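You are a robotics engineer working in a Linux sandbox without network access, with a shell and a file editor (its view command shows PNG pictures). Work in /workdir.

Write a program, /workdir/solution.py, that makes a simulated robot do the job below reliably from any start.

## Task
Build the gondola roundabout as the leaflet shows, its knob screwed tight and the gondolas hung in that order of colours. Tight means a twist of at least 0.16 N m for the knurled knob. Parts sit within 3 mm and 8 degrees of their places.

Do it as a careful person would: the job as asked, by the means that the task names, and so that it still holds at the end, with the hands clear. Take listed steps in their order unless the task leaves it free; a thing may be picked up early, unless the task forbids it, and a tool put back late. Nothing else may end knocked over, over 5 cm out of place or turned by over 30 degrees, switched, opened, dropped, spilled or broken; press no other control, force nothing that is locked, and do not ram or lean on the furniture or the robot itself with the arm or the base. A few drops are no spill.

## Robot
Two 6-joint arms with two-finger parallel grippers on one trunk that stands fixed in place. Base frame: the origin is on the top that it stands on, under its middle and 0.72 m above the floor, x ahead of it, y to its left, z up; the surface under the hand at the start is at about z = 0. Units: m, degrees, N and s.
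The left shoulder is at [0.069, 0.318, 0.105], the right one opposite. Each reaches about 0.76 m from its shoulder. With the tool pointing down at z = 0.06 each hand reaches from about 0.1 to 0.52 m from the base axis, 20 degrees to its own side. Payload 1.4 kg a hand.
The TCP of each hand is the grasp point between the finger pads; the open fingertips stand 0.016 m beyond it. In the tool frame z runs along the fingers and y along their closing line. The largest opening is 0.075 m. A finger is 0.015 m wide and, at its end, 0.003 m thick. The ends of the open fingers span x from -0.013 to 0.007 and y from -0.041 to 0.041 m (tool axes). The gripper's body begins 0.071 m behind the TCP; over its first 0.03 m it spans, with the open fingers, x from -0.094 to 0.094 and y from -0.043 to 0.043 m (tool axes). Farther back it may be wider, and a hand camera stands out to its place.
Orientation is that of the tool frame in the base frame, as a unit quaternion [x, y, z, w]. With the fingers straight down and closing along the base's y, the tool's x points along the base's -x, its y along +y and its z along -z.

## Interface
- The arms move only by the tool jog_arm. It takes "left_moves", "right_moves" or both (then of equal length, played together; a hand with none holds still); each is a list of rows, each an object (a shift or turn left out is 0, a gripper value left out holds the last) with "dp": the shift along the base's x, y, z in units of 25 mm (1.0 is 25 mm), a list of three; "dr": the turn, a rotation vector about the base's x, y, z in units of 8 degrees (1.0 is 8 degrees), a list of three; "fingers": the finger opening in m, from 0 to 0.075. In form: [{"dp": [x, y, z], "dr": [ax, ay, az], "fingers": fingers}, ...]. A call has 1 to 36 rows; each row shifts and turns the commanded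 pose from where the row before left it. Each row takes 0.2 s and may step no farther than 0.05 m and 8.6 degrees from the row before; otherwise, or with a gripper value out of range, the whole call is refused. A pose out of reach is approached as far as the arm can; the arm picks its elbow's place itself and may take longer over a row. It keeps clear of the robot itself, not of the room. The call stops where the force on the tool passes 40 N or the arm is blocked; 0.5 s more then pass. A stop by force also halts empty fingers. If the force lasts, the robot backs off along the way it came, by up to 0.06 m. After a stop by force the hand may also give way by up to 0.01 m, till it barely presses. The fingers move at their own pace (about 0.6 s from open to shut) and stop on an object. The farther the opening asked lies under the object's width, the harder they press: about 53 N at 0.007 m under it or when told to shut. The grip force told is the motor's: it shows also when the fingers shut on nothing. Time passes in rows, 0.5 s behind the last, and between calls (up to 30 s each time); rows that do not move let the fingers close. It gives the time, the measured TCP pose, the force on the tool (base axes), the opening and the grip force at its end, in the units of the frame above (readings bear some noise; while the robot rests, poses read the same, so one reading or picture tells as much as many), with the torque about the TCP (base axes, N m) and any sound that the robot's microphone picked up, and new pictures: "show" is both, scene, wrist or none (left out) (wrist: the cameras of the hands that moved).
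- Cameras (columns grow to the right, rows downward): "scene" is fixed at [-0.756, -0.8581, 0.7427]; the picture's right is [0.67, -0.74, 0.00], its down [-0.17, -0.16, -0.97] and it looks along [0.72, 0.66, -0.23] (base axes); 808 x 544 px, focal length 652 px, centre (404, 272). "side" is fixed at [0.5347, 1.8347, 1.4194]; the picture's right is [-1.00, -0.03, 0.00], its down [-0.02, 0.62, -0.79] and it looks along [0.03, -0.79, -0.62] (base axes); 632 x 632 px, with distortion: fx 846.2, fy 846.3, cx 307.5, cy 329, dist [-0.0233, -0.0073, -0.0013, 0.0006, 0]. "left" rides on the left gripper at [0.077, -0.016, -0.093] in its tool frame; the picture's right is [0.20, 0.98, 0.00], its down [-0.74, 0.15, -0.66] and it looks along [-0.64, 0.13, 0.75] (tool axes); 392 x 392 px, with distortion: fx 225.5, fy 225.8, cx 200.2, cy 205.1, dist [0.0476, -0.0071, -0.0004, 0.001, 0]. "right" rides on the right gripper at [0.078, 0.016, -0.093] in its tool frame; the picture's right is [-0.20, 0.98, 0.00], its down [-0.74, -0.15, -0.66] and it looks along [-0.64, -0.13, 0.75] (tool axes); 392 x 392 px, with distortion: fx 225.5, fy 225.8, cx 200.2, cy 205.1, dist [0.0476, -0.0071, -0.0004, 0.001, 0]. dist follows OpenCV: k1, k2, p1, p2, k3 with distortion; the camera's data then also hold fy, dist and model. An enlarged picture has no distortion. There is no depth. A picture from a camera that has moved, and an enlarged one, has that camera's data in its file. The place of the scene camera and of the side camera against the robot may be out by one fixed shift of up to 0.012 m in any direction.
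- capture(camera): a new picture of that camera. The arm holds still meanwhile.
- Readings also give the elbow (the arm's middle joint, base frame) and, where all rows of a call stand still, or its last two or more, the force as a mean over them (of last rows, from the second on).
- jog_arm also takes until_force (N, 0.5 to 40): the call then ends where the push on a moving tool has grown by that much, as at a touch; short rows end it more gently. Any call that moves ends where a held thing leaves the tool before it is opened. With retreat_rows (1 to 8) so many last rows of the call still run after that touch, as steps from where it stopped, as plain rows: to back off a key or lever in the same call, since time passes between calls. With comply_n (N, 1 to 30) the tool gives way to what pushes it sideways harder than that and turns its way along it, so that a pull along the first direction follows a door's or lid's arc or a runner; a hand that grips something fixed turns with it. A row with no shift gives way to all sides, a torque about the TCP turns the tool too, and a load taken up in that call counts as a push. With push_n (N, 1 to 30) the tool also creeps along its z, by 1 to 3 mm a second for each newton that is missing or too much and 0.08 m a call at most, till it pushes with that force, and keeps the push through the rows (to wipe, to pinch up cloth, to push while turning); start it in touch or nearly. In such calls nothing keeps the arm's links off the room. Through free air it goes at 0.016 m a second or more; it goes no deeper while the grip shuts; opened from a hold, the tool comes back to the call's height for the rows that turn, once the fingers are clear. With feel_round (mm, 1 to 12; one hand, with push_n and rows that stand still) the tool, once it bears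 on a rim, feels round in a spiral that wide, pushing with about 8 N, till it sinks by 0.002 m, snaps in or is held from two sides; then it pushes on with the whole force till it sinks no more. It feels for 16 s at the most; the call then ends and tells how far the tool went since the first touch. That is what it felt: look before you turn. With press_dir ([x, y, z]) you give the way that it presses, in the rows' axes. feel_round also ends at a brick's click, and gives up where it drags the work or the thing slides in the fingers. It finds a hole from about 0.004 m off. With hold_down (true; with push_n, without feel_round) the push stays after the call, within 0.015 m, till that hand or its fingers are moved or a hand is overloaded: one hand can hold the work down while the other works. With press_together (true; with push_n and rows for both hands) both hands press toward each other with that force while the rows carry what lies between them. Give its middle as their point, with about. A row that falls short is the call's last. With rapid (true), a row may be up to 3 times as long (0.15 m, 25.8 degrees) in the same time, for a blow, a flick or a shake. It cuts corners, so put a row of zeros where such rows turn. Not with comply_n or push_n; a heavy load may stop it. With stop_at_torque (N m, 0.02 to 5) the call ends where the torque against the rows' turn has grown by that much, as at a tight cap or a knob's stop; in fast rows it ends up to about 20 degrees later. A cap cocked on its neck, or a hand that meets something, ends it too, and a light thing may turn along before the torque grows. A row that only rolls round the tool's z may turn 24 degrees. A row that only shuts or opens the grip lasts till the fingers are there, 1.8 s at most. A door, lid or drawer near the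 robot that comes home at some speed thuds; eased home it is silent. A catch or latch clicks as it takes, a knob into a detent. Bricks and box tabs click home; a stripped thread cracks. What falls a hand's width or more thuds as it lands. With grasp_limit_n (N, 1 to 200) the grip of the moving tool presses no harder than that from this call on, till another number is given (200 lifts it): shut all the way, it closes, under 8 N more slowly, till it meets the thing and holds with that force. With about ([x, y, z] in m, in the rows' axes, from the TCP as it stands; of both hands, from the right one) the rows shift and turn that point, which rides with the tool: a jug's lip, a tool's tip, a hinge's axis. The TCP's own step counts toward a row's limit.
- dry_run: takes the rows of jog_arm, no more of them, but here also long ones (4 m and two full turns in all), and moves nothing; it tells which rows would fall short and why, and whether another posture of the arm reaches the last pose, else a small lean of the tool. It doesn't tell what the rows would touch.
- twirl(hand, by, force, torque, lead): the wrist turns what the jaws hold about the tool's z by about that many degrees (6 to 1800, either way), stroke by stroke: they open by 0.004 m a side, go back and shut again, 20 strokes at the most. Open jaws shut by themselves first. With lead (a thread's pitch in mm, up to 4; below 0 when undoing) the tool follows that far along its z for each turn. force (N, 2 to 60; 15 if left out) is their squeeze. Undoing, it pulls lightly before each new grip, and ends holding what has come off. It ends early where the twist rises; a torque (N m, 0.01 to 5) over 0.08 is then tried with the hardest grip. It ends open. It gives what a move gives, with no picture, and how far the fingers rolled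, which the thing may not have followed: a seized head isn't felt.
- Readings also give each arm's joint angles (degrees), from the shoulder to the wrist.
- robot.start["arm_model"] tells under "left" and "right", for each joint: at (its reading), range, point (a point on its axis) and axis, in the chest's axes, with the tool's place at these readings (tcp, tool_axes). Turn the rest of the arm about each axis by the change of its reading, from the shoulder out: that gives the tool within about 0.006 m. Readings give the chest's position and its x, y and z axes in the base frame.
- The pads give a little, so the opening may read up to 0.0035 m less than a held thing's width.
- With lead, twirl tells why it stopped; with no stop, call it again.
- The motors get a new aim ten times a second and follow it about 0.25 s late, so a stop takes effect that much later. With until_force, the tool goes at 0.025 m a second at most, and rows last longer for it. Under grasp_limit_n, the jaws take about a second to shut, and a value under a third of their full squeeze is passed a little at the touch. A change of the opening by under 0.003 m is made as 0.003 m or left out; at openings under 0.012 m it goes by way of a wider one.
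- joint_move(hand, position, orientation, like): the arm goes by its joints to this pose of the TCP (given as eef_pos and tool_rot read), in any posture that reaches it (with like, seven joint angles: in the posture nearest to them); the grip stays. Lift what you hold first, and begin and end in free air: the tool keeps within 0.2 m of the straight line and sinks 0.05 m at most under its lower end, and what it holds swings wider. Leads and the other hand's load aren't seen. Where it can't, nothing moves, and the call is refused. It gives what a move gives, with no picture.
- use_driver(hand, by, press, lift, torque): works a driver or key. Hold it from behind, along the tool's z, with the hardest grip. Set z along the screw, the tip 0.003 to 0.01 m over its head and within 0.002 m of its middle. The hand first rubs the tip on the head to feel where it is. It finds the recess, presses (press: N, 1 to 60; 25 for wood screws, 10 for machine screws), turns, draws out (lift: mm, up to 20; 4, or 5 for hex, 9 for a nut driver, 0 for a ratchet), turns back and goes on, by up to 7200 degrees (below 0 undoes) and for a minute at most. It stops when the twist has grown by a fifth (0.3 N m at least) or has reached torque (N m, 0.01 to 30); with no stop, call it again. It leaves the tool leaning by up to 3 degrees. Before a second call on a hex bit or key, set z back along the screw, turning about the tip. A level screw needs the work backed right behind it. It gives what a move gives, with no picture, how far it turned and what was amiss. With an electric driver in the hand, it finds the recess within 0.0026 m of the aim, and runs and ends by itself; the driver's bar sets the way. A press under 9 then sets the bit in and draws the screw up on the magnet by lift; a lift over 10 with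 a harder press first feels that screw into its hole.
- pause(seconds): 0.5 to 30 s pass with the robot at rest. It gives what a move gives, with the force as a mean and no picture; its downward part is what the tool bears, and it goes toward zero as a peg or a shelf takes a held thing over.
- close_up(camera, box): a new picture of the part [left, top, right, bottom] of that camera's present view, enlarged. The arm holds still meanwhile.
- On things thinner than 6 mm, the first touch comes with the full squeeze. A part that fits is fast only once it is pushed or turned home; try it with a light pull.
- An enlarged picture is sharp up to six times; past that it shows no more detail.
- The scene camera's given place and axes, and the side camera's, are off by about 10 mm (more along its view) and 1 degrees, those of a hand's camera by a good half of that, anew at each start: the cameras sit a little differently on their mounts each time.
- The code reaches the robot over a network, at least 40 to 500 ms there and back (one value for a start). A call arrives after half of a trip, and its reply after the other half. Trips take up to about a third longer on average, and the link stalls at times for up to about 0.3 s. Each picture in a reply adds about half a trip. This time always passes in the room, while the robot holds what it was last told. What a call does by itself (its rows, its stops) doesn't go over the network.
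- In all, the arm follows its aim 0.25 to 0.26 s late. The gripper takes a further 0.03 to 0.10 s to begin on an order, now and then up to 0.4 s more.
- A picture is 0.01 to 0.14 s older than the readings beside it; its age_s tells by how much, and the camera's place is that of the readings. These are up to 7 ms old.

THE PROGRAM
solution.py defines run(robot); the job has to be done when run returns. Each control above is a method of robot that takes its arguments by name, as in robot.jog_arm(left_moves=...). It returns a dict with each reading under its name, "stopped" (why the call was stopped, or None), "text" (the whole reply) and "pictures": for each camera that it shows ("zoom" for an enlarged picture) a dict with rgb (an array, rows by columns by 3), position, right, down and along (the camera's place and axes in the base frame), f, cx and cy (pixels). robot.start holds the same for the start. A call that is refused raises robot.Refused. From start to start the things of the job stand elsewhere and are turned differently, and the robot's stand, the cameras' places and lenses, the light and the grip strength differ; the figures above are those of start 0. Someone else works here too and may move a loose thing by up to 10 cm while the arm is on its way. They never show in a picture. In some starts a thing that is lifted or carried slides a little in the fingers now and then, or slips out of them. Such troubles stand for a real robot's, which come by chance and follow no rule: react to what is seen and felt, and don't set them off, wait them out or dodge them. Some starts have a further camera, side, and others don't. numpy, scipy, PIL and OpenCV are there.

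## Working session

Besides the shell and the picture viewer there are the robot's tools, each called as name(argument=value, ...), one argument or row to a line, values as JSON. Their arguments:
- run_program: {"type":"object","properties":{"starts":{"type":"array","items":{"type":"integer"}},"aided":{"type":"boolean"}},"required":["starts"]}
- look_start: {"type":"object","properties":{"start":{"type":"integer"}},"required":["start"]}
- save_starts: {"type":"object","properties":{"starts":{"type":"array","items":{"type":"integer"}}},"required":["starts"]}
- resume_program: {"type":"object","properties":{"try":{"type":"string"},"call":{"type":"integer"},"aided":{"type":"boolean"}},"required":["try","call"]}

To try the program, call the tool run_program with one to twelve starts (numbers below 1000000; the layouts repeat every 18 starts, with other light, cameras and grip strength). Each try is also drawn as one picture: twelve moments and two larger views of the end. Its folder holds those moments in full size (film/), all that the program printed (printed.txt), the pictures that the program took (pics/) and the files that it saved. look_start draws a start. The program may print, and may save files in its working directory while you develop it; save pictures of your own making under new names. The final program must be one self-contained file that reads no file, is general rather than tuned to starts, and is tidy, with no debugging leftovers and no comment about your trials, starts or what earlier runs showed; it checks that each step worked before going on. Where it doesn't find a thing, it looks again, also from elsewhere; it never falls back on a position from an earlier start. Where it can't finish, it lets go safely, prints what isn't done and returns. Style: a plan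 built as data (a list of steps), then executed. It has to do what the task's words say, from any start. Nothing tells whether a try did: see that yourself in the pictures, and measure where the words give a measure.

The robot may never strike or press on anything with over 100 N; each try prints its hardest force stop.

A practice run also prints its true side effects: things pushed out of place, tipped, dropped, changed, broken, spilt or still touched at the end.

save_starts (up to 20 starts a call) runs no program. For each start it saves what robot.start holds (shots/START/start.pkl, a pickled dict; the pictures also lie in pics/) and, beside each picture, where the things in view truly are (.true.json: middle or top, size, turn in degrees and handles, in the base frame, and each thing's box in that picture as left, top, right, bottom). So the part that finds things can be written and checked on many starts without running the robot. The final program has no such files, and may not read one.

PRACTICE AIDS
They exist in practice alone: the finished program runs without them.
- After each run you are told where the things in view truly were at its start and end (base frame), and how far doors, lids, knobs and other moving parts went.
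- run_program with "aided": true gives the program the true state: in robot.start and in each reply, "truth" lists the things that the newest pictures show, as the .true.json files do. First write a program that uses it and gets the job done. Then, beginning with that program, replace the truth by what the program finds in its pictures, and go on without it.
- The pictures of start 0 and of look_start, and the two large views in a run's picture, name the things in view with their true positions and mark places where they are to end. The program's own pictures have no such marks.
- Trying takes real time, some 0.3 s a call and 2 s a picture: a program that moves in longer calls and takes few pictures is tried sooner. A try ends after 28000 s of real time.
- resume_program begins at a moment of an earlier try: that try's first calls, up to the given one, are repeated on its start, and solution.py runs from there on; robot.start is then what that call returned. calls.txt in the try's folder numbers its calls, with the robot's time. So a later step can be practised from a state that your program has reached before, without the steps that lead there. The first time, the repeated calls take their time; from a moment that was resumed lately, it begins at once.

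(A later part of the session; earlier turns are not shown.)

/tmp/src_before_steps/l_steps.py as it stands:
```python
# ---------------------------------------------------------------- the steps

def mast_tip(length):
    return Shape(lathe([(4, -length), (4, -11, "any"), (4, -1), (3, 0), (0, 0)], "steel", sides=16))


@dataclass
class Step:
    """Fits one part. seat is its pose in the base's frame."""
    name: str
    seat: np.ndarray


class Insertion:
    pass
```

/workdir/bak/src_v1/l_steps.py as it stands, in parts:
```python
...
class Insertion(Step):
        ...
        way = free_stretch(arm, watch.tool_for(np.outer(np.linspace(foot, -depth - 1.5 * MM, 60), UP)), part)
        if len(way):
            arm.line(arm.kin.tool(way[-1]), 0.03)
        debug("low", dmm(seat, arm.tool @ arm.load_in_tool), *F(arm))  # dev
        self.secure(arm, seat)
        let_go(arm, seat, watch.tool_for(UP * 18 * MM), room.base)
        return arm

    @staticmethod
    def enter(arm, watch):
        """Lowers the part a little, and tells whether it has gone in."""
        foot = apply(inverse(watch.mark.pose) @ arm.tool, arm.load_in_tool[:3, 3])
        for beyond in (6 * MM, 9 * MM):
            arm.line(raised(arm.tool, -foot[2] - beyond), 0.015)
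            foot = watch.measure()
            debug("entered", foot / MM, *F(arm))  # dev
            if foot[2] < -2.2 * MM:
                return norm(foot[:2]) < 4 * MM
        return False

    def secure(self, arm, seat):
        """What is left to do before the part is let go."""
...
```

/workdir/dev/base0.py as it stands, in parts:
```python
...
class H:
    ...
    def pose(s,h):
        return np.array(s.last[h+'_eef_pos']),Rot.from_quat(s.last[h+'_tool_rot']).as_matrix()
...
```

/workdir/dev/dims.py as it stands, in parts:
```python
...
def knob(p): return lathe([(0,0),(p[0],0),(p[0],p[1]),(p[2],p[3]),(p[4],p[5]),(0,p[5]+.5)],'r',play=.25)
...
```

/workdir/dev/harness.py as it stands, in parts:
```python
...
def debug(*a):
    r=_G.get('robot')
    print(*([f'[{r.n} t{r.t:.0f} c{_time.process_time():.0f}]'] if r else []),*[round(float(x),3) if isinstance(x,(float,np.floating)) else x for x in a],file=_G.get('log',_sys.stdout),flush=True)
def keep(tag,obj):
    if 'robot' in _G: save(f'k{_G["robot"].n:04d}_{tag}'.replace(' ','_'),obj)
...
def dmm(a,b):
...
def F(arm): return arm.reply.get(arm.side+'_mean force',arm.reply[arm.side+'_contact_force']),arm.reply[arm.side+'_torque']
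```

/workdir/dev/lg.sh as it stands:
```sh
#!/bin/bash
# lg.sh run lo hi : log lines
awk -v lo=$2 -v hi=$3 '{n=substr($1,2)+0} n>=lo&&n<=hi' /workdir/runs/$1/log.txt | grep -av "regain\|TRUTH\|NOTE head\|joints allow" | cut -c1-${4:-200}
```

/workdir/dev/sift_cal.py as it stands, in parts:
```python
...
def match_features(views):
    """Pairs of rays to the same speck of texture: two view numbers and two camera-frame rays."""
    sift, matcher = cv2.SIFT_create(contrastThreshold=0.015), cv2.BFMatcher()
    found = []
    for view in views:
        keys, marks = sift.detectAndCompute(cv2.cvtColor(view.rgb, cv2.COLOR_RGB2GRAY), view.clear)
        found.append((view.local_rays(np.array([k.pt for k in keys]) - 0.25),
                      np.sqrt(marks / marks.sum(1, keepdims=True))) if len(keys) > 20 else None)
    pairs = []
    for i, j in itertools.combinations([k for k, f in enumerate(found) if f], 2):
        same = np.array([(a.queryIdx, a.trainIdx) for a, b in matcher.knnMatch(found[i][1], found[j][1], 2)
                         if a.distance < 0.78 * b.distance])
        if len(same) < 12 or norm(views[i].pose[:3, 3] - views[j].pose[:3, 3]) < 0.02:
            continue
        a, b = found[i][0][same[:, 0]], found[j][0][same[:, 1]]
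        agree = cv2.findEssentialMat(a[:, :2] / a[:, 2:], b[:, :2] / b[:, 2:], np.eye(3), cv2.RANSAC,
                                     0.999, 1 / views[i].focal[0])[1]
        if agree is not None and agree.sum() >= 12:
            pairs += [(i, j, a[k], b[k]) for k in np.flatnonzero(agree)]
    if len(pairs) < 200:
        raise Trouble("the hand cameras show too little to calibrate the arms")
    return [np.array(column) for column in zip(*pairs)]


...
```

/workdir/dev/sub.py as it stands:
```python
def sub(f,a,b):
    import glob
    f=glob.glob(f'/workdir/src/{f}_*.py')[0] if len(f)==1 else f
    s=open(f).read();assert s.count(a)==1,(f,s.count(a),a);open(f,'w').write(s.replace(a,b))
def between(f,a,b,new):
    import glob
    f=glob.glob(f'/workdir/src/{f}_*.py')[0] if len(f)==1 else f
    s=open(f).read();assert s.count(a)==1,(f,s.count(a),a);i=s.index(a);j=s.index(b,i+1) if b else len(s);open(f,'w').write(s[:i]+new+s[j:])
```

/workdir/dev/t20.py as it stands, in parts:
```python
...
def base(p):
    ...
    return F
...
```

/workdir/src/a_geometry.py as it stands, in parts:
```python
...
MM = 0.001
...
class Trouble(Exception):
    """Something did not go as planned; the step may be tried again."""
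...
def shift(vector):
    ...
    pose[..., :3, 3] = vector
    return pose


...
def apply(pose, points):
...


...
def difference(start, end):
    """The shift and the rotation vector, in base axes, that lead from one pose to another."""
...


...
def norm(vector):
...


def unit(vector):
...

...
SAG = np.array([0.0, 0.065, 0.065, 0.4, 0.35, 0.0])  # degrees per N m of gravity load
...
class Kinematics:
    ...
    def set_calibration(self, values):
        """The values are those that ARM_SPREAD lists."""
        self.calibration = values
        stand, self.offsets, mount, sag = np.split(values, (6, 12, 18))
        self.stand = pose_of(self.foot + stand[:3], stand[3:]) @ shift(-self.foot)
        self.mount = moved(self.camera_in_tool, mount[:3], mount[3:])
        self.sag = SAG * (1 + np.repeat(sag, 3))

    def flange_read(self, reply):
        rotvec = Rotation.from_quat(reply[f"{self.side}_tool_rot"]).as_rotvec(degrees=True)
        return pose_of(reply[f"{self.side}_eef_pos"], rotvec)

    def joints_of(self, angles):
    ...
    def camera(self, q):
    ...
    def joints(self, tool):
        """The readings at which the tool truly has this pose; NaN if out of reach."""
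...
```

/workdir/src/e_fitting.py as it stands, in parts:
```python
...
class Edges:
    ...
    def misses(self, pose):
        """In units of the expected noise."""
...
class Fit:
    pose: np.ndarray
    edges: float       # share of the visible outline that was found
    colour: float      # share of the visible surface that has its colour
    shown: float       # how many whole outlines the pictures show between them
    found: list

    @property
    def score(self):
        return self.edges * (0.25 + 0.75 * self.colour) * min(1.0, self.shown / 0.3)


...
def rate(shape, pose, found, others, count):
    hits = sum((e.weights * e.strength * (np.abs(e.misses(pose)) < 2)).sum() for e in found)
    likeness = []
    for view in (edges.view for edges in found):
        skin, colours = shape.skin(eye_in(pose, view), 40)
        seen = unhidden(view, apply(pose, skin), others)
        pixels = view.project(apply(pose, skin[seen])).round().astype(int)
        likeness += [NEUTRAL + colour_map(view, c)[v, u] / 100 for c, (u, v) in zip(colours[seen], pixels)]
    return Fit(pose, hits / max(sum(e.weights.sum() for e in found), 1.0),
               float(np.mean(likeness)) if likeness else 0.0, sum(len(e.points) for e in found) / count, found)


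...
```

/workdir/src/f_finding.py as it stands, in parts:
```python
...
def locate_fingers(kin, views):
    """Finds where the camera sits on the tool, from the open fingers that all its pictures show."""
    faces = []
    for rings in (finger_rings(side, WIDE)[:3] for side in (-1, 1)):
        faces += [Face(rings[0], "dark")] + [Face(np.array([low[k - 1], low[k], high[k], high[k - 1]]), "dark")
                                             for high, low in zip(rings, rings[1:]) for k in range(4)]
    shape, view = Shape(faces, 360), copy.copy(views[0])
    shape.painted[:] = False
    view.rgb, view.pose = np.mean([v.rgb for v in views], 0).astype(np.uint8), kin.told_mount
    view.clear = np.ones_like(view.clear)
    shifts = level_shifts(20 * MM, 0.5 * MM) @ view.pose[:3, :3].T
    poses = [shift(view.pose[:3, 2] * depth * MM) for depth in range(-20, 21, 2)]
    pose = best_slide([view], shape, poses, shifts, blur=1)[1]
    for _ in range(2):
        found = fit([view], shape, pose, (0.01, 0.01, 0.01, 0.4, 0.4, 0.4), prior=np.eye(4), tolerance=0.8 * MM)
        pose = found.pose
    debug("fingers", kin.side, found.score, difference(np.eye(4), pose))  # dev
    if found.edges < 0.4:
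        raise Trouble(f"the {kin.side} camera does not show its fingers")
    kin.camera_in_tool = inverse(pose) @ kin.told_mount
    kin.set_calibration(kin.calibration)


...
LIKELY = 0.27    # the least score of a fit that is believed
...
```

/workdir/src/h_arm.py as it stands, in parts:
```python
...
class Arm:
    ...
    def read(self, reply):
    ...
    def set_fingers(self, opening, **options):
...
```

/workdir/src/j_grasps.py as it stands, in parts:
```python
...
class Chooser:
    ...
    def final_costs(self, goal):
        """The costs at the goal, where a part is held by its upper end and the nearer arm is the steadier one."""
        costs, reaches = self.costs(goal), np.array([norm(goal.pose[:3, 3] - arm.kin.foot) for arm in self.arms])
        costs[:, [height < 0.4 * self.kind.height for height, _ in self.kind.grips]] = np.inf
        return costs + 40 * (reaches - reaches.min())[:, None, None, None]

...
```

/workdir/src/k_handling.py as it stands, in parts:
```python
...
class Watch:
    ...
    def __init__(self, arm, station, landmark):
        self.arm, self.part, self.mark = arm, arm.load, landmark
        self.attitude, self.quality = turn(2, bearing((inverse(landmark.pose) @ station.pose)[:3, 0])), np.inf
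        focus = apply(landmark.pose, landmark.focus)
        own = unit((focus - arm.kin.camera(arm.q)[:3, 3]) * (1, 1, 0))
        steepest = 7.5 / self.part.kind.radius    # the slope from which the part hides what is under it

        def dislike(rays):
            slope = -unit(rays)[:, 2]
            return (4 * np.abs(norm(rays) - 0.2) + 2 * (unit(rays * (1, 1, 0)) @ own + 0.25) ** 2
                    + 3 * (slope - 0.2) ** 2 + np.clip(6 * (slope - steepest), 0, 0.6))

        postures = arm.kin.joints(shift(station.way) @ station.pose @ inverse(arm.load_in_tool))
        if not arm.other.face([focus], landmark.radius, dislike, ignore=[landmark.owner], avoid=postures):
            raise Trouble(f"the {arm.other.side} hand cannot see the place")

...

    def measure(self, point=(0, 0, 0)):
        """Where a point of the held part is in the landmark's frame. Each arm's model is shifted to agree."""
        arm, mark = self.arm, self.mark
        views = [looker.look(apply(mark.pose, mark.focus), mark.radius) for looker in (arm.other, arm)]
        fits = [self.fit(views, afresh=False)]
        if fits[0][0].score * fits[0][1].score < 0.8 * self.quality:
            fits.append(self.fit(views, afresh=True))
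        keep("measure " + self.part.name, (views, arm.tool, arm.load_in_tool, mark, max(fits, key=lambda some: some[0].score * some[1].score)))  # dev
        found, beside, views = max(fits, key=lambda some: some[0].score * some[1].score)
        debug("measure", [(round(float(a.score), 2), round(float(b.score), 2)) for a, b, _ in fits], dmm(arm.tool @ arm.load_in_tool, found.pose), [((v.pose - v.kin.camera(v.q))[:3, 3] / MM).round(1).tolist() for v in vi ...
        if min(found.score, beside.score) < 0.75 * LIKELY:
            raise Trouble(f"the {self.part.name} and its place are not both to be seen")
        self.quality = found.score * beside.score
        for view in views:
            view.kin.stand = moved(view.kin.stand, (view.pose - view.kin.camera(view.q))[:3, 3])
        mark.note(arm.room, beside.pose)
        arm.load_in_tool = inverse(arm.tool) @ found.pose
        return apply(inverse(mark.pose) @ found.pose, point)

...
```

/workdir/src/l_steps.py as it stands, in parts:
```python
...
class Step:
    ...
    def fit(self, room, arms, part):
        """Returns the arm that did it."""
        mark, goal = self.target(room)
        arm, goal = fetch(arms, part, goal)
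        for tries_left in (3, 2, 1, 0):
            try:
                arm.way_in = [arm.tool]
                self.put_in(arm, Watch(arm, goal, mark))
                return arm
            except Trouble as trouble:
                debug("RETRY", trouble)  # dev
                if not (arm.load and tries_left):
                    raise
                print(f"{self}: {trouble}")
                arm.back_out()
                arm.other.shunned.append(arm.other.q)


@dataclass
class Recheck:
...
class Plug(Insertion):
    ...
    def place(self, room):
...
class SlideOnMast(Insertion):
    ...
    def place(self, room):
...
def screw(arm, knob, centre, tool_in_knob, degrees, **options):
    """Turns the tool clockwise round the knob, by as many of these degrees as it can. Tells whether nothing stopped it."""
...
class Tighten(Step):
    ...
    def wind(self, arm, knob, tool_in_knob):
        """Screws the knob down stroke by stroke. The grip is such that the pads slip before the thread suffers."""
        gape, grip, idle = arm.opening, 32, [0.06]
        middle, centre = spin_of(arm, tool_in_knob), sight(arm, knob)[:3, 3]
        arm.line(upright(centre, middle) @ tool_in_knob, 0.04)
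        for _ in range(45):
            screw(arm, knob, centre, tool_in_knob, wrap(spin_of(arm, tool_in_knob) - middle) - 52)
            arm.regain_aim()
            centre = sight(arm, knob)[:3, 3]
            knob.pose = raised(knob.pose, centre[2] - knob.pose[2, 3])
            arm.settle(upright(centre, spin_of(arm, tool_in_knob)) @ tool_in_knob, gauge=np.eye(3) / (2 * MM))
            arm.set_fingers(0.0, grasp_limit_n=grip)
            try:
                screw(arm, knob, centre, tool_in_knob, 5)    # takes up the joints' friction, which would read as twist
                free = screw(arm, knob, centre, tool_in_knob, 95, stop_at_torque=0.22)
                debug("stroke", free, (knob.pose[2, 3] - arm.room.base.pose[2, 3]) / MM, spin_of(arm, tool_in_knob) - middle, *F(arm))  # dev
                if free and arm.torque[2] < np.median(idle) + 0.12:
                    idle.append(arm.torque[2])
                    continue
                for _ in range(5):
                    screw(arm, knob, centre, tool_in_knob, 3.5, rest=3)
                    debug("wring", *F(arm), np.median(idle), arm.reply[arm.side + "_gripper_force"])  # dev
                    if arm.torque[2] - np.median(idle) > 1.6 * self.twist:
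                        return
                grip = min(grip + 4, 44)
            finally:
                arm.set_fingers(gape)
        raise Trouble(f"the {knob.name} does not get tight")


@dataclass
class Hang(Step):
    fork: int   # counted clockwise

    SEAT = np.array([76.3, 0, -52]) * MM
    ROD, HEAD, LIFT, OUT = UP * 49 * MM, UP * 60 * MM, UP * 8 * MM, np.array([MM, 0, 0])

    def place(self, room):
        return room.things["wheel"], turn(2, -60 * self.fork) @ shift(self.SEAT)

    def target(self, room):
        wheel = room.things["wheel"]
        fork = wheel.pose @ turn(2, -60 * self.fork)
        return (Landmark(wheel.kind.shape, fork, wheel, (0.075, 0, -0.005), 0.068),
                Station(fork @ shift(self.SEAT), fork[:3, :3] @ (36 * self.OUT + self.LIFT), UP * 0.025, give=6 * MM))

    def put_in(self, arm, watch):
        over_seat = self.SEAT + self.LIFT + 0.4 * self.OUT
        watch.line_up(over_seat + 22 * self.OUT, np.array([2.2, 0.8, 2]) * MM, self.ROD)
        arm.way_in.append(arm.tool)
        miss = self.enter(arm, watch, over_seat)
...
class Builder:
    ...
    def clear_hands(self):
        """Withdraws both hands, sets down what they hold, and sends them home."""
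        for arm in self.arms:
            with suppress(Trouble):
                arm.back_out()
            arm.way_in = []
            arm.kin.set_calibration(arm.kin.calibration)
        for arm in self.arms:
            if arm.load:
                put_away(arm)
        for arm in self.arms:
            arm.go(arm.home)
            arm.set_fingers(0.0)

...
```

```bash
cd /workdir/dev && cat > e1.py <<'E'
from sub import *
sub('a','''        self.sag = SAG * (1 + np.repeat(sag, 3))
''','''        self.sag = SAG * (1 + np.repeat(sag, 3))

    def unshift(self):
        """Drops the shift of the stand that made the model agree with the pictures at one place."""
        self.set_calibration(self.calibration)
''')
sub('f','    kin.set_calibration(kin.calibration)\n','    kin.unshift()\n')
s=open('../src/l_steps.py').read().replace('arm.kin.set_calibration(arm.kin.calibration)','arm.kin.unshift()');open('../src/l_steps.py','w').write(s)
sub('l','''                arm.other.shunned.append(arm.other.q)
''','''                arm.other.shunned.append(arm.other.q)
                for kin in room.kins:
                    kin.unshift()
''')
sub('e','''    edges: float       # share of the visible outline that was found
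''','''    edges: float       # share of the visible outline that was found
    weakest: float     # the same in the picture that agrees least
''')
sub('e','''    hits = sum((e.weights * e.strength * (np.abs(e.misses(pose)) < 2)).sum() for e in found)
''','''    hits = np.array([(e.weights * e.strength * (np.abs(e.misses(pose)) < 2)).sum() for e in found])
    marks = np.array([e.weights.sum() for e in found])
''')
sub('e','''    return Fit(pose, hits / max(sum(e.weights.sum() for e in found), 1.0),
''','''    return Fit(pose, hits.sum() / max(marks.sum(), 1.0), np.min((hits + 5) / (marks + 10), initial=1.0),
''')
between('k','''        fits = [self.fit(views, afresh=False)]''','''        for view in views:
            view.kin.stand''','''        fits = [self.fit(views, afresh=False)]
        if self.merit(fits[0]) < 0.75 * self.last_merit:
            fits.append(self.fit(views, afresh=True))
        found, beside, views = best = max(fits, key=self.merit)
        keep("measure " + self.part.name, (_views, arm.tool, arm.load_in_tool, mark, best))  # dev
        debug("measure", [(round(float(a.score), 2), round(float(a.weakest), 2), round(float(b.score), 2)) for a, b, _ in fits], dmm(arm.tool @ arm.load_in_tool, found.pose), [((v.pose - v.kin.camera(v.q))[:3, 3] / MM).round(1).tolist() for v in views], difference(mark.pose, beside.pose)[1].round(1))  # dev
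        if min(found.score, found.weakest, beside.score) < 0.75 * LIKELY:
            raise Trouble(f"the {self.part.name} and its place are not both to be seen")
        self.last_merit = self.merit(best)
''')
sub('k','''        fits = [self.fit(views, afresh=False)]''','''        _views = views  # dev
        fits = [self.fit(views, afresh=False)]''')
sub('k','self.attitude, self.quality = ','self.attitude, self.last_merit = ')
sub('k','''    def measure(self, point=(0, 0, 0)):''','''    @staticmethod
    def merit(fits):
        found, beside, _ = fits
        return found.score * found.weakest * beside.score

    def measure(self, point=(0, 0, 0)):''')
between('k','''        own = unit((focus''','''        postures = arm.kin.joints(shift(station.way)''','''        own, outward = unit((focus - arm.kin.camera(arm.q)[:3, 3]) * LEVEL), (focus - arm.room.base.pose[:3, 3]) * LEVEL
        steepest = 7.5 / self.part.kind.radius    # the slope from which the part hides what is under it

        def dislike(rays):
            slope, way = -unit(rays)[:, 2], unit(rays * LEVEL)
            behind_mast = (way @ outward > 0.01) & (norm(np.cross(way, outward)) < 0.035)
            return (4 * np.abs(norm(rays) - 0.2) + 2 * (way @ own + 0.25) ** 2 + 3 * (slope - 0.2) ** 2
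                    + np.clip(6 * (slope - steepest), 0, 0.6) + behind_mast)

''')
sub('j','''        """The costs at the goal, where a part is held by its upper end and the nearer arm is the steadier one."""
''','''        """At the goal a part is held by its upper end, best by the nearer arm and so that the camera sees under it."""
''')
sub('j','''        return costs + 40 * (reaches''','''        aside = norm(apply(self.tools, self.arms[0].kin.camera_in_tool[:3, 3] * (1, 0, 1))[..., :2])
        return costs + 20 * (1 - aside / 0.065).clip(0) + 40 * (reaches''')
between('l','''            try:
                screw(arm, knob, centre, tool_in_knob, 5)''','''            finally:
                arm.set_fingers(gape)''','''            try:
                turn_by = partial(screw, arm, knob, centre, tool_in_knob)
                if not self.runs_freely(arm, turn_by, idle):
                    if self.holds(arm, turn_by, idle):
                        return
                    grip = min(grip + 4, 44)
''')
sub('l','''        raise Trouble(f"the {knob.name} does not get tight")
''','''        raise Trouble(f"the {knob.name} does not get tight")

    @staticmethod
    def runs_freely(arm, turn_by, idle):
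        """One stroke, in pieces so that the pads never slip far. idle gathers the torques read while nothing resists."""
        turn_by(5)    # takes up the joints' friction, which would read as twist
        for degrees in (20, 25, 25, 25):
            free = turn_by(degrees, stop_at_torque=0.22)
            debug("stroke", free, (arm.room.things["knob"].pose[2, 3] - arm.room.base.pose[2, 3]) / MM, *F(arm))  # dev
            if not free or arm.torque[2] > np.median(idle) + 0.12:
                return False
            idle.append(arm.torque[2])
        return True

    def holds(self, arm, turn_by, idle):
        """Tells whether the knob stands well over the twist that is asked."""
        for _ in range(5):
            turn_by(3.5, rest=3)
            debug("wring", *F(arm), np.median(idle), arm.reply[arm.side + "_gripper_force"])  # dev
            if arm.torque[2] - np.median(idle) > 1.6 * self.twist:
                return True
        return False
''')
E
python e1.py; grep -n "^import\|^from\|^UP\|^MM" ../src/a_geometry.py; grep -n "(1, 1, 0)" ../src/*.py | cut -c1-140; grep -n "Fit(" ../src/*.py; grep -n "^def apply" -A4 ../src/a_geometry.py; grep -n "^LIKELY" ../src/*.py
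```

```text
7:import copy
8:import itertools
9:import math
10:from contextlib import suppress
11:from dataclasses import dataclass, replace
12:from functools import cached_property, lru_cache
14:import cv2
15:import numpy as np
16:from scipy import ndimage
17:from scipy.linalg import block_diag
18:from scipy.spatial.distance import cdist
19:from scipy.spatial.transform import Rotation
21:MM = 0.001
22:UP = np.array([0.0, 0.0, 1.0])
119:UPPER_ARM, FOREARM, WRIST_LINK = 0.264, (0.245, 0.0, 0.06), 0.074
../src/f_finding.py:216:    return shift((place - apply(poses, kind.spot)) * (1, 1, 0)) @ poses
../src/f_finding.py:247:    yield from fits([found.pose[:3, 3] * (1, 1, 0) for found in swept], "leaning", 0.016, 3)
../src/g_room.py:78:        feet = [solid.at(kin.stand @ shift(kin.foot * (1, 1, 0))) for kin in self.kins for solid in FOOT]
../src/i_survey.py:102:        points = place * (1, 1, 0) + level_shifts(radius, radius / 3) + UP * 0.025
../src/j_grasps.py:131:            poses += list(shift(spot - apply(lying, kind.shape.middle) * (1, 1, 0)) @ lying)
../src/k_handling.py:81:    let_go(arm, moved(station.pose, difference(tool, arm.tool)[0] * (1, 1, 0)), shift(station.empty) @ arm.tool)
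../src/e_fitting.py:213:    return Fit(pose, hits.sum() / max(marks.sum(), 1.0), np.min((hits + 5) / (marks + 10), initial=1.0),
56:def apply(pose, points):
57-    if np.ndim(points) == 1:
58-        return pose[..., :3, :3] @ np.asarray(points, float) + pose[..., :3, 3]
59-    return np.asarray(points, float) @ np.swapaxes(pose[..., :3, :3], -1, -2) + pose[..., None, :3, 3]
60-
../src/f_finding.py:202:LIKELY = 0.27    # the least score of a fit that is believed
```

```bash
cd /workdir/dev && sed -i 's/\* (1, 1, 0)/* LEVEL/' ../src/*.py && python - <<'E'
from sub import *
sub('a','UP = np.array([0.0, 0.0, 1.0])','UP, LEVEL = np.array([0.0, 0.0, 1.0]), np.array([1.0, 1.0, 0.0])')
sub('a','cached_property, lru_cache','cached_property, lru_cache, partial')
E
./lg.sh 038_start35 60 400 200 | head -50; ls ../runs/038_start35/*step*; cat t39.py; cat ../src/g_room.py
```

```text
[142 t340 c15] leaflet 0.893 0.75 [195.92, -99.43, -8.04] mm [0.02, 0.0, -0.22] deg [1.07, -1.08, 0.37] mm [0.02, 0.0, -0.22] deg
[142 t340 c16] found blue gondola (np.float64(0.55), array([0.494, 0.565, 0.017]), np.float64(91.0))
[142 t340 c16] found yellow gondola (np.float64(0.71), array([0.25 , 0.041, 0.009]), np.float64(0.0))
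[142 t340 c16] found red gondola (np.float64(0.56), array([0.321, 0.568, 0.008]), np.float64(0.0))
[142 t340 c16] found purple gondola (np.float64(0.52), array([0.295, 0.719, 0.008]), np.float64(1.0))
[142 t340 c17] found orange gondola (np.float64(0.63), array([0.374, 0.548, 0.007]), np.float64(0.0))
[142 t340 c17] found green gondola (np.float64(0.62), array([0.215, 0.139, 0.007]), np.float64(0.0))
[142 t340 c18] found wheel (np.float64(0.53), array([ 0.357, -0.227,  0.01 ]), np.float64(0.0))
[142 t340 c18] found fir 1 (np.float64(0.59), array([0.327, 0.503, 0.008]), np.float64(0.0))
[142 t340 c19] found fir 2 (np.float64(0.36), array([0.404, 0.65 , 0.008]), np.float64(0.0))
[142 t340 c20] found knob (np.float64(0.57), array([ 0.181, -0.004,  0.009]), np.float64(0.0))
[142 t340 c20] found short sleeve (np.float64(0.65), array([ 0.209, -0.227,  0.01 ]), np.float64(0.0))
[142 t340 c22] found blue flag (np.float64(0.4), array([0.412, 0.5  , 0.008]), np.float64(0.0))
[142 t340 c23] found red flag (np.float64(0.49), array([0.412, 0.567, 0.008]), np.float64(0.0))
[142 t340 c23] found roof (np.float64(0.63), array([0.257, 0.635, 0.009]), np.float64(0.0))
[142 t340 c24] found house (np.float64(0.68), array([0.17 , 0.701, 0.006]), np.float64(17.0))
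[142 t340 c24] found long sleeve (np.float64(0.78), array([0.237, 0.489, 0.008]), np.float64(0.0))
[142 t340 c27] found ring (np.float64(0.48), array([ 0.013, -0.079, -0.   ]), np.float64(1.0))
[142 t340 c29] ===== Plug(name='blue flag', socket='near right') 0
[142 t340 c29] carry blue flag left grip 0 tilt 12 cost 1.398 0.745 (array([0.228, 0.27 , 0.018]), array([ 0.005, -0.001,  1.   ]))
[146 t364 c29] sight blue flag 0.828 0.848 0.969 1.155 [0.72, 0.09, -0.85] mm [0.28, -1.01, 1.51] deg
[147 t366 c29] down [1.12, -0.08, -2.59] mm [-0.01, 0.18, -0.11] deg 0.037
[154 t376 c29] gripped 0.025 0.026 51.9 [-0.33, -0.24, -1.71] mm [0.06, 0.46, -0.09] deg
[158 t386 c30] NOTE stopped stopped in row 11 (left hand): the held thing left the tool; the commanded pose is now the measured one
[158 t386 c30] NOTE stopped in row 11 (left hand) the held thing left the tool; the commanded pose is now the measured one
[158 t386 c30] lost stopped in row 11 (left hand): the held thing left the tool; the commanded pose is now the measured one 0.0 [0.243 0.274 0.124]
[159 t386 c30] TROUBLE the blue flag slipped out of the left hand
[159 t386 c30] ===== Plug(name='blue flag', socket='near right') 1
[226 t534 c33] stock base 0.848 [0.38, 0.88, -0.13] mm [0.02, 0.01, 0.07] deg
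[226 t534 c33] stock red flag 0.559 [-0.91, -0.41, 0.78] mm [-0.63, 0.41, -3.55] deg
[226 t534 c33] stock fir 1 0.541 [-0.7, 0.06, 0.25] mm [-0.28, -0.1, 0.0] deg
[226 t534 c33] stock fir 2 0.373 [-0.63, -0.29, -0.86] mm [0.16, 0.1, -0.0] deg
[226 t534 c33] stock house 0.756 [-0.84, -1.11, 0.98] mm [0.34, -0.08, 0.1] deg
[226 t534 c33] stock roof 0.696 [-0.92, -0.25, 0.5] mm [-0.19, 0.1, 0.0] deg
[226 t534 c33] stock long sleeve 0.856 [-0.17, 0.41, 0.63] mm [0.07, 0.13, -0.0] deg
[226 t534 c33] stock short sleeve 0.777 [-0.87, 1.03, -2.75] mm [0.43, -0.21, -0.0] deg
[226 t534 c33] stock ring 0.665 [-0.56, 0.61, 0.89] mm [0.24, -0.3, 0.0] deg
[226 t534 c33] stock wheel 0.615 [0.16, 1.32, -2.15] mm [-0.05, -0.11, 0.31] deg
[226 t534 c33] stock knob 0.664 [-0.99, 0.93, -0.71] mm [0.54, -0.1, -0.0] deg
[226 t534 c33] stock blue gondola 0.497 [0.13, -1.96, 0.88] mm [0.01, 0.05, 0.53] deg
[226 t534 c33] stock yellow gondola 0.724 [-0.87, 0.89, -0.3] mm [0.1, 0.04, 0.0] deg
[226 t534 c33] stock red gondola 0.694 [-1.06, 0.03, -0.9] mm [0.43, 0.18, 0.0] deg
[226 t534 c33] stock purple gondola 0.617 [-0.91, 0.56, 0.3] mm [0.91, 0.17, 0.01] deg
[226 t534 c33] stock orange gondola 0.698 [-0.77, 0.46, 0.47] mm [0.24, -0.29, -0.0] deg
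[226 t534 c34] stock green gondola 0.612 [0.44, -0.08, 0.55] mm [0.26, -0.25, -0.0] deg
[226 t534 c35] found fir 2 (np.float64(0.37), array([0.403, 0.65 , 0.008]), np.float64(0.0))
[226 t534 c37] doubt blue flag 0.245 [0.578 0.565 0.006]
[237 t565 c39] doubt blue flag 0.141 [0.492 0.556 0.052]
[304 t721 c45] found blue flag (np.float64(0.53), array([0.271, 0.282, 0.033]), np.float64(89.0))
[304 t721 c45] carry blue flag left grip 0 tilt -150 cost inf inf (array([0.228, 0.271, 0.018]), array([ 0.005, -0.001,  1.   ]))
../runs/038_start35/k0142_step.pkl
../runs/038_start35/k0159_step.pkl
../runs/038_start35/k0304_step.pkl
../runs/038_start35/k0369_step.pkl
../runs/038_start35/k0431_step.pkl
../runs/038_start35/k0493_step.pkl
../runs/038_start35/k0558_step.pkl
from t33 import *
def why(S,part,station,tilts,n=3):
    C=Chooser(S.room,S.arms,part)
    for arm in S.arms:
      for g in range(len(C.tools)):
        tools=(station.pose@C.tools[g]);q=arm.kin.joints(shift(station.way)[:,None,None]@tools)
        sl=arm.kin.slack(q).min(0);ok=(sl>2)&(np.abs(q[...,4]).max(0)<76)&C.fits[g]&(np.abs(tools[...,2,1])<.45)&((TILTS>=tilts[0])&(TILTS<=tilts[1]))[:,None]
        arm.opening=C.widths[g].max()+.006;arm.other.q=arm.other.home;R=[]
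        for i,j in zip(*np.nonzero(ok)):
            c=arm.clearance(q[:,i,j],None,[part]);R.append((c.min(),i,j,c.argmin()))
        p,part.pose=part.pose,None
        for c,i,j,k in sorted(R,reverse=True)[:n]: print('  ',arm.side,g,'gap %.1f tilt %d spin %d way %d slack %.0f'%(c/MM,TILTS[i],SPINS[j],k,sl[i,j]),q[k,i,j].round(),what(arm,q[k,i,j]))
        part.pose=p
if __name__=='__main__':
  for s,name in ((5,'fir 2'),(11,'fir 2'),(14,'fir 2')):
    S,part,goal=upto(s,name);room=S.room;C=Chooser(room,S.arms,part);st=table_station(part.kind,part.pose)
    print(s,name,part.pose[:3,3],part.pose[:3,2],'goal',goal.pose[:3,3],'\n goal',ranges(C.final_costs(goal)),'\n start',ranges(C.costs(st)))
    for spot in C.free_spots(3):
        rs=C.relays(spot);print(' spot',spot,len(rs),rs and [r[:200] for r in ranges(np.min([np.where(np.abs(TILTS)[:,None]<75,C.costs(r),np.inf) for r in rs],0))])
# ---------------------------------------------------------------- what the arms have to keep clear of

FAR = 0.04
TRUNK = [drum(50, 0, 50), drum(32, 50, 160), box((-260, 10), (-32, 32), (100, 800))]
FOOT = [box((-36, 36), (-100, 100), (0, 4)), drum(40, 0, 140)]
# The cores that the robot's own guard keeps the hands away from.
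CORES = {"trunk": [drum(34, 0, 40), drum(7, -40, 500).at(shift((0.008, 0, 0.09)) @ turn(1, -19))],
         "foot": box((-22, 22), (-88, 88), (0, 42)), "shoulder": box((-30, 44), (-5, 5), (-12, 12)),
         "upper arm": box((-10, 10), (-20, 20), (0, 264))}
TABLE = box((-900, 900), (-1500, 1500), (-100, 0))
# Round the tray, in its frame: a rack beside a box, two benches and the wall.
FURNITURE = [box((160, 400), (-715, -346), (-9, 40)), box((-130, 500), (522, 1500), (-9, 185)),
             box((-300, 500), (-1800, -718), (-9, 230)), box((390, 600), (-1800, 1500), (-9, 1500))]
# Until they have been seen: whatever stands on the table, and whatever stands round it.
UNSEEN_PARTS = [box((-900, 900), (-1500, 1500), (0, 95))]
UNSEEN_FURNITURE = UNSEEN_PARTS + [box((near, 900), (-1500, 1500), (0, top))
                                   for near, top in ((100, 205), (520, 300), (600, 1500))]


def gaps_to(groups, some_balls):
    """The gap from each ball to the nearest solid of these groups, up to FAR."""
    flat = some_balls.reshape(-1, 4)
    gaps = np.full(len(flat), FAR)
    lows, highs = np.array((flat[:, :3] - flat[:, 3:] - FAR).T), np.array((flat[:, :3] + flat[:, 3:] + FAR).T)
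    for solids in filter(None, groups):
        corners = np.concatenate([solid.corners for solid in solids])
        near = np.flatnonzero(lows[2] < corners[:, 2].max())
        for k in (1, 0):
            near = near[(lows[k, near] < corners[:, k].max()) & (highs[k, near] > corners[:, k].min())]
        for solid in solids if len(near) else ():
            gaps[near] = np.minimum(gaps[near], solid.distances(flat[near, :3]) - flat[near, 3])
    return gaps.reshape(some_balls.shape[:-1])


def guard_gap(kin, q, hand):
    """How far these postures are from being refused because the hand would meet the robot's body."""
    frames, hand = kin.frames(q), hand[hand[:, 3] > 0]
    guarded = np.concatenate([placed(frames[3], WRIST_BALLS + (0, 0, 0, 15 * MM)),
                              placed(frames[6], np.c_[hand[:, :3], np.minimum(hand[:, 3] + 22 * MM, 37 * MM)])], -2)
    feet = [[CORES["foot"].at(shift(kin.foot * (1, side, 0)))] for side in (-1, 1)]
    return np.min([gaps_to([CORES["trunk"], *feet], guarded),
                   gaps_to([[CORES["shoulder"]]], placed(inverse(frames[0]), guarded)),
                   gaps_to([[CORES["upper arm"]]], placed(inverse(frames[1]), guarded))], (0, -1))


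def thinned(some_balls):
    """All the large balls and a few of the small ones."""
    radii = some_balls.reshape(-1, *some_balls.shape[-2:])[0, :, 3]
    return some_balls[..., (radii > 15 * MM) | (np.arange(len(radii)) % 3 == 0), :]


def gap_between(ones, others):
    """Roughly the least gap between two sets of balls; either may be a stack of sets."""
    ones, others = thinned(ones).astype(np.float32), thinned(others).astype(np.float32)
    a, b = ones[..., :3], np.swapaxes(others[..., :3], -1, -2)
    squares = (a * a).sum(-1)[..., None] + (b * b).sum(-2)[..., None, :] - 2 * a @ b
    return (np.sqrt(np.abs(squares)) - ones[..., 3, None] - others[..., None, :, 3]).min((-1, -2))


def sight_lines(eyes, targets):
    """Small balls along the lines from the eyes to the targets, but for their ends."""
    way = unit(targets - eyes)
    points = np.linspace(eyes + 0.03 * way, targets - 0.02 * way, 30, axis=1)
    return np.concatenate([points, np.full(points.shape[:2] + (1,), 4 * MM)], -1)


class Room:
    """What is known of the table and of the things on it."""

    def __init__(self, names):
        self.things = {name: Thing(name, KINDS[name.rstrip(" 12")]) for name in ("tray", "leaflet", "base", *names)}
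        self.tray, self.leaflet, self.base, *self.parts = self.things.values()
        self.kins = []
        self.unseen = UNSEEN_FURNITURE

    @property
    def fixtures(self):
        feet = [solid.at(kin.stand @ shift(kin.foot * LEVEL)) for kin in self.kins for solid in FOOT]
        furniture = [] if self.leaflet.pose is None else self.leaflet.solids + [solid.at(self.tray.pose) for solid in FURNITURE]
        return TRUNK + feet + furniture

    def standing(self, ignore=()):
        return [thing for thing in self.things.values() if thing.pose is not None and thing not in ignore]

    def shapes(self, ignore=()):
        """The shapes that may hide something from a camera, with their poses."""
        return [(thing.kind.shape, thing.pose) for thing in self.standing(ignore)]

    def obstacles(self, ignore=()):
        """Groups of solids: all that stands on the table or round it."""
        return [[solid] for solid in self.fixtures] + [thing.solids for thing in self.standing([self.leaflet, *ignore])]

    def floor(self):
        tray = [] if self.tray.pose is None else [box(TRAY_X, TRAY_Y, (-TRAY_TOP, 0)).at(self.tray.pose)]
        return [[TABLE], tray]

    def level(self, points):
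        """The height of the base's plate, the tray or the bare table under these points."""
        x, y, _ = np.moveaxis(apply(inverse(self.tray.pose), points), -1, 0) / MM
        on_tray = (x > TRAY_X[0]) & (x < TRAY_X[1]) & (y > TRAY_Y[0]) & (y < TRAY_Y[1])
        on_plate = np.abs(apply(inverse(self.base.pose), points)[..., :2]).max(-1) < self.base.kind.radius * MM
        return (TRAY_TOP * on_tray + PLATE_TOP * on_plate) * MM

    def move(self, thing, pose):
        """Notes a thing's new pose; what it carries goes along."""
        for rider in self.parts:
            if rider.on is thing:
                self.move(rider, pose @ inverse(thing.pose) @ rider.pose)
        thing.pose = pose

    def vacant(self, points):
        """Where nothing is known to stand."""
        return gaps_to(self.obstacles(), np.insert(points, 3, 0.0, -1)) > 3 * MM

    def has_space(self, kind, pose):
        body = placed(pose, np.r_[kind.balls, [[*kind.spot, 7 * MM]]])
        return gaps_to([thing.solids for thing in self.standing()], body).min() > -4 * MM
```

```bash
cd /workdir/dev && cat ../src/d_parts.py; cat t22.py
```

```text
# ---------------------------------------------------------------- the parts (lengths in mm)

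COLOURS = {  # hue, saturation, value
    "red": ((-10, 10), (0.55, 1), (0.22, 1)),
    "orange": ((15, 27), (0.77, 1), (0.35, 1)),
    "yellow": ((36, 52), (0.7, 1), (0.32, 1)),
    "green": ((72, 135), (0.35, 0.75), (0.12, 0.8)),
    "blue": ((212, 238), (0.42, 0.85), (0.16, 0.8)),
    "purple": ((275, 315), (0.36, 0.75), (0.16, 0.8)),
    "brown": ((14, 23), (0.42, 0.75), (0.18, 0.56)),
    "wood": ((27, 36), (0.38, 0.68), (0.3, 1)),
    "brass": ((33, 48), (0.68, 1), (0.28, 1)),
    "cream": ((26, 46), (0.18, 0.37), (0.35, 1)),
    "white": ((0, 360), (0, 0.2), (0.6, 1)),
    "grey": ((-10, 60), (0.04, 0.25), (0.12, 0.58)),
    "dark": ((0, 360), (0, 1), (0, 0.3)),
    "felt": ((0, 360), (0, 0.25), (0.2, 0.55)),
    "steel": ((0, 360), (0, 0.65), (0, 1)),
    "any": ((0, 360), (0, 1), (0, 1)),
}


@dataclass
class Solid:
    """A cylinder or a box that has to be kept clear of."""
    pose: np.ndarray
    half: np.ndarray
    round: bool

    def at(self, pose):
        return Solid(pose @ self.pose, self.half, self.round)

    @property
    def corners(self):
        return apply(self.pose, np.array(list(itertools.product((-1, 1), repeat=3))) * self.half)

    def distances(self, points):
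        local = np.abs((points - self.pose[:3, 3]) @ self.pose[:3, :3])
        if self.round:
            local[:, 0], local[:, 1] = np.hypot(local[:, 0], local[:, 1]), -1.0
        over = local - self.half
        return norm(np.maximum(over, 0)) + np.minimum(over.max(1), 0)


def drum(radius, bottom, top, centre=(0, 0)):
    return Solid(shift(np.array([*centre, (bottom + top) / 2]) * MM),
                 np.array([radius, radius, (top - bottom) / 2]) * MM, True)


def box(xs, ys, zs, yaw=0.0):
    ends = np.array([xs, ys, zs]) * MM
    return Solid(turn(2, yaw) @ shift(ends.mean(1)), np.ptp(ends, axis=1) / 2, False)


@dataclass(eq=False)
class Kind:
    """A kind of thing. Its frame stands in the middle of its foot, z up."""
    shape: Shape
    colour: str
    solids: list
    radius: float
    height: float
    lying: tuple = None     # when it lies: the angle of its axis, the height of its foot's middle
    grips: tuple = ()       # the heights at which the pads may hold it, and its widths there
    sure: float = 0.42      # a fit with this score leaves no doubt
    reversible: bool = False
    steady: bool = True     # it may be stood on the table
    wobbles: bool = False   # fitted, it may still tip and spin
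    play: float = 0         # badly fitted, it may lean by this much

    @cached_property
    def spot(self):
        """The middle of what has its colour."""
        own = self.shape.colours == self.colour
        return np.average(self.shape.centres[own], 0, self.shape.areas[own]) * UP

    @cached_property
    def balls(self):
        """Small balls spread evenly over its surface."""
        points = np.r_[self.shape.edges[:, 0], self.shape.edges.mean(1)]
        chosen = points[:1]
        while len(chosen) < 60:
            chosen = np.r_[chosen, [points[cdist(points, chosen).min(1).argmax()]]]
        return np.c_[chosen, np.zeros(len(chosen))]


PLATE_TOP, MAST_TOP, SOCKET_DEPTH, SOCKET_OFFSET = 21, 178, 12, 78
SOCKETS = {"near right": (-1, -1, "blue"), "near left": (-1, 1, "red"),
           "far right": (1, -1, "green"), "far left": (1, 1, "green")}


def base_kind():
    top = PLATE_TOP + 0.2
    faces = block((-100, 100), (-100, 100), (2.8, PLATE_TOP), "white")
    faces += lathe([(4, PLATE_TOP), (4, MAST_TOP - 1), (3, MAST_TOP), (0, MAST_TOP)], "steel", sides=16)
    for x, y, colour in SOCKETS.values():
        faces += lathe([(12.95, top), (5.3, top)], colour, (x * SOCKET_OFFSET, y * SOCKET_OFFSET), sides=20)
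    return Kind(Shape(faces, 360), "white", [box((-100, 100), (-100, 100), (0, PLATE_TOP)), drum(4, 0, MAST_TOP)],
                100, PLATE_TOP)


TRAY_X, TRAY_Y, TRAY_TOP = (-129, 147), (-591, 390), 9
HOLDERS, HOLDER_HEIGHT = [(105, 151.4 + 68 * k) for k in range(4)], 10


def tray_kind():
    """The tray with its peg holders. Its frame lies on the felt, where the base is set out."""
    (x0, x1), (y0, y1), rim = TRAY_X, TRAY_Y, 5
    felt = np.array([(x0 + rim, y0 + rim, 0), (x1 - rim, y0 + rim, 0), (x1 - rim, y1 - rim, 0), (x0 + rim, y1 - rim, 0)])
    faces = [Face(felt * MM, "felt")]
    for centre in HOLDERS:
        faces += lathe([(12, 0), (12, HOLDER_HEIGHT), (5.7, HOLDER_HEIGHT)], "wood", centre, sides=20)
    solids = [drum(12, 0, HOLDER_HEIGHT, centre) for centre in HOLDERS]
    return Kind(Shape(faces, 360), "felt", solids, 0, 0)


def leaflet_kind():
    """The leaflet leans back from the front edge of its foot."""
    sheet, leaning = ((0, 3), (-210, 210), (3, 300)), turn(1, 30.5)
    faces = [Face(apply(leaning, face.corners), face.colour) for face in block(*sheet, "white")]
    return Kind(Shape(faces, 360), "white", [box(*sheet).at(leaning), box((0, 150), sheet[1], (0, 4))], 210, 260)


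FORK = [((57.5, 66), (-10, 10), (0, 11))] + [(xs, ys, (0, top)) for xs, top in (((66, 86.5), 8), ((86.5, 91), 10.7))
                                             for ys in ((4, 10), (-10, -4))]


def wheel_sector(yaw):
    """The faces of one fork with its spoke and its sixth of the rim."""
    rim = lathe([(49.6, 0), (57, 0), (57, 7.5), (49.6, 7.5), (49.6, 0)], "dark", sides=36)
    return ([face for face in rim if abs(wrap(bearing(face.corners.mean(0)) - yaw)) < 30]
            + [face for ends in FORK + [((14, 49.6), (-4.8, 4.8), (0, 7.3))] for face in block(*ends, "grey", yaw)])


def wheel_kind():
    faces, solids = tube(15, 24, "grey"), [drum(15, 0, 24), drum(57, 0, 7.5)]
    for yaw in range(0, 360, 60):
        faces += wheel_sector(yaw)
        solids += [box(*ends, yaw) for ends in FORK]
    return Kind(Shape(faces, 60), "grey", solids, 91, 24, grips=((19, 30),), sure=0.3, wobbles=True)


def tube_kind(radius, height, colour, grip):
    return Kind(Shape(tube(radius, height, colour)), colour, [drum(radius, 0, height)], radius, height,
                lying=(90, radius), grips=((grip, 2 * radius),), sure=0.6 if radius > 20 else 0.47, reversible=True)


def roof_kind():
    profile = [(4.7, 0), (29, 0), (29, 3), (12, 12), (12, 21.2), (11.2, 22), (5.5, 22), (4.7, 21.2, "any"), (4.7, 0)]
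    return Kind(Shape(lathe(profile, "brown")), "brown", [drum(29, 0, 6), drum(22, 0, 10), drum(12, 0, 22)],
                29, 22, grips=((20.5, 24),))


def knob_kind():
    profile = [(0, 0, "any"), (4, 0, "red"), (14.8, 0), (14.8, 12), (13.8, 12.3), (11.8, 18), (0, 18.5)]
    return Kind(Shape(lathe(profile, "red", play=0.25)), "red", [drum(15, 0, 18)], 15, 18,
                lying=(90, 14.5), grips=((11, 29.5),))


FLAG_THICKNESS = 9


def flag_kind(colour):
    faces = lathe([(0, 0), (3.2, 0), (4, 0.8), (4, 63.3), (3.3, 64), (0, 64)], "wood", sides=16)
    faces += block((-4.4, 4.4), (-12.9, 12.9), (42, 61.6), colour)
    return Kind(Shape(faces, 180), colour, [drum(4, 0, 64), box((-4.5, 4.5), (-13, 13), (42, 62))], 13, 64,
                lying=(90, 4.3), grips=((54, 26), (20, 8)), steady=False, play=10)


def fir_kind():
    profile = [(0, 0), (3.2, 0), (4, 0.8), (4, 22, "green"), (11.5, 22), (11.5, 27.5), (15, 29.3), (10, 40),
               (12.5, 41.4), (7.2, 52.8), (8.9, 53.5), (3, 69), (0, 69)]
    return Kind(Shape(lathe(profile, "wood", play=0.2, sides=20)), "green",
                [drum(4, 0, 22), drum(15, 22, 32), drum(12.5, 32, 53), drum(9, 53, 69)], 15, 69,
                lying=(102, 21), grips=((31, 30), (43.5, 25), (11, 8)), steady=False, play=10)


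def gondola_kind(colour):
    body = [(0, 0), (13, 0), (16.8, 4.7), (17.5, 16, "dark"), (17.5, 26, colour), (16.5, 30), (14.3, 34), (0, 39)]
    head = [(0, 60), (7, 60), (7.8, 60.8), (7.8, 73.2), (7, 74), (0, 74)]
    faces = (lathe(body, colour, play=1.2, sides=20) + lathe([(2.5, 38), (2.5, 60)], "steel", sides=12)
             + lathe(head, colour, sides=20))
    return Kind(Shape(faces), colour, [drum(17.5, 0, 38), drum(2.4, 38, 60), drum(7.8, 60, 74)], 17, 74,
                lying=(90, 17), grips=((71.5, 15.6), (20, 36), (66, 15.6)), play=6)


KINDS = {  # the most telling ones first
    "tray": tray_kind(),
    "leaflet": leaflet_kind(),
    "base": base_kind(),
    **{f"{colour} gondola": gondola_kind(colour)
       for colour in ("blue", "yellow", "red", "purple", "orange", "green")},
    "wheel": wheel_kind(),
    "fir": fir_kind(),
    "knob": knob_kind(),
    "short sleeve": tube_kind(10, 24, "red", 17),
    **{f"{colour} flag": flag_kind(colour) for colour in ("blue", "red")},
    "roof": roof_kind(),
    "house": tube_kind(26, 30, "cream", 22),
    "long sleeve": tube_kind(12, 36, "wood", 28),
    "ring": tube_kind(13, 9, "brass", 10),
}


@dataclass(eq=False)
class Thing:
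    name: str
    kind: Kind
    pose: np.ndarray = None   # None while it is in a hand or has not been found
    on: "Thing" = None        # what carries it, once it is fitted

    @property
    def middle(self):
        return apply(self.pose, self.kind.shape.middle)

    @property
    def solids(self):
        return [solid.at(self.pose) for solid in self.kind.solids]


from lib import *
import io
from lib import _G
def goals(room):
    G={}
    for step in PLAN:
        if isinstance(step,(Tighten,Recheck)): continue
        carrier,seat=step.place(room)
        if isinstance(step,Hang):
            fork=G['wheel'][0]@turn(2,-60*step.fork);P=fork@shift(step.SEAT);G[step.name]=(P,Station(P,fork[:3,:3]@(36*step.OUT+step.LIFT),UP*.025,.006))
        else:
            mark=step.landmark(room);P=room.base.pose@seat;depth=mark.pose[2,3]-P[2,3];above=UP*(min(depth,.036)+.018);G[step.name]=(P,Station(raised(P,max(depth-.036,0)),above,above))
    return G
def found(s):
    S=load(f'/workdir/dev/found{s}.pkl');room=S.room;room.unseen=[]
    for a in S.arms: a.shunned=[];a.way_in=[]
    if room.things['fir 2'].pose is None:
        t=[t for t in truth(s) if t['tilt']==102][0];P=turn(2,{5:2,11:5}[s])@turn(1,102);room.things['fir 2'].pose=shift(np.array(t['centre'])+{5:(.013,.003,0),11:(0,0,0)}[s]-apply(P,UP*.0345))@P
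    return S
def upto(s,name):
    S=found(s);G=goals(S.room)
    for n,(P,g) in G.items():
        if n==name: return S,S.room.things[n],g
        S.room.things[n].pose=P
def ranges(c):
    return ['%s g%d %s'%('LR'[a],g,' '.join('%d:%.0f'%(t,v) for t,v in zip(TILTS,c[a,g].min(-1)) if np.isfinite(v))) for a in range(2) for g in range(c.shape[1]) if np.isfinite(c[a,g]).any()]
if __name__=='__main__':
  for s in map(int,sys.argv[1:]):
    S=found(s);room=S.room;t0=time.time();out=[]
    for n,(final,goal) in goals(room).items():
        part=room.things[n];o=[];worst=0
        for i in range(6):
            _G['log']=io.StringIO()
            try:c=next_carry(room,S.arms,part,goal)
            except Trouble: o.append('NONE');worst=99;break
            g=[int(x[0]) for x in np.nonzero((grasps_of(c.part.kind)[0]==c.tool_in_part).all((-1,-2)))]
            o.append('%s%s%s%s:%.0f(%.0f)'%('' if c.part is part else 'ASIDE '+c.part.name+' ',c.arm.side[0],'' if g[0]==0 else 'g%d/'%g[0],TILTS[g[1]],c.cost,Chooser(room,[c.arm],c.part).costs(c.start)[(0,*g)]));worst=max(worst,c.cost)
            if c.end is goal:break
            c.part.pose=c.end.pose
        part.pose=final;part.on=room.base
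        if worst>8: out.append(n+' '+' '.join(o))
    print(s,'%.0fs'%(time.time()-t0),' | '.join(out),flush=True)
```

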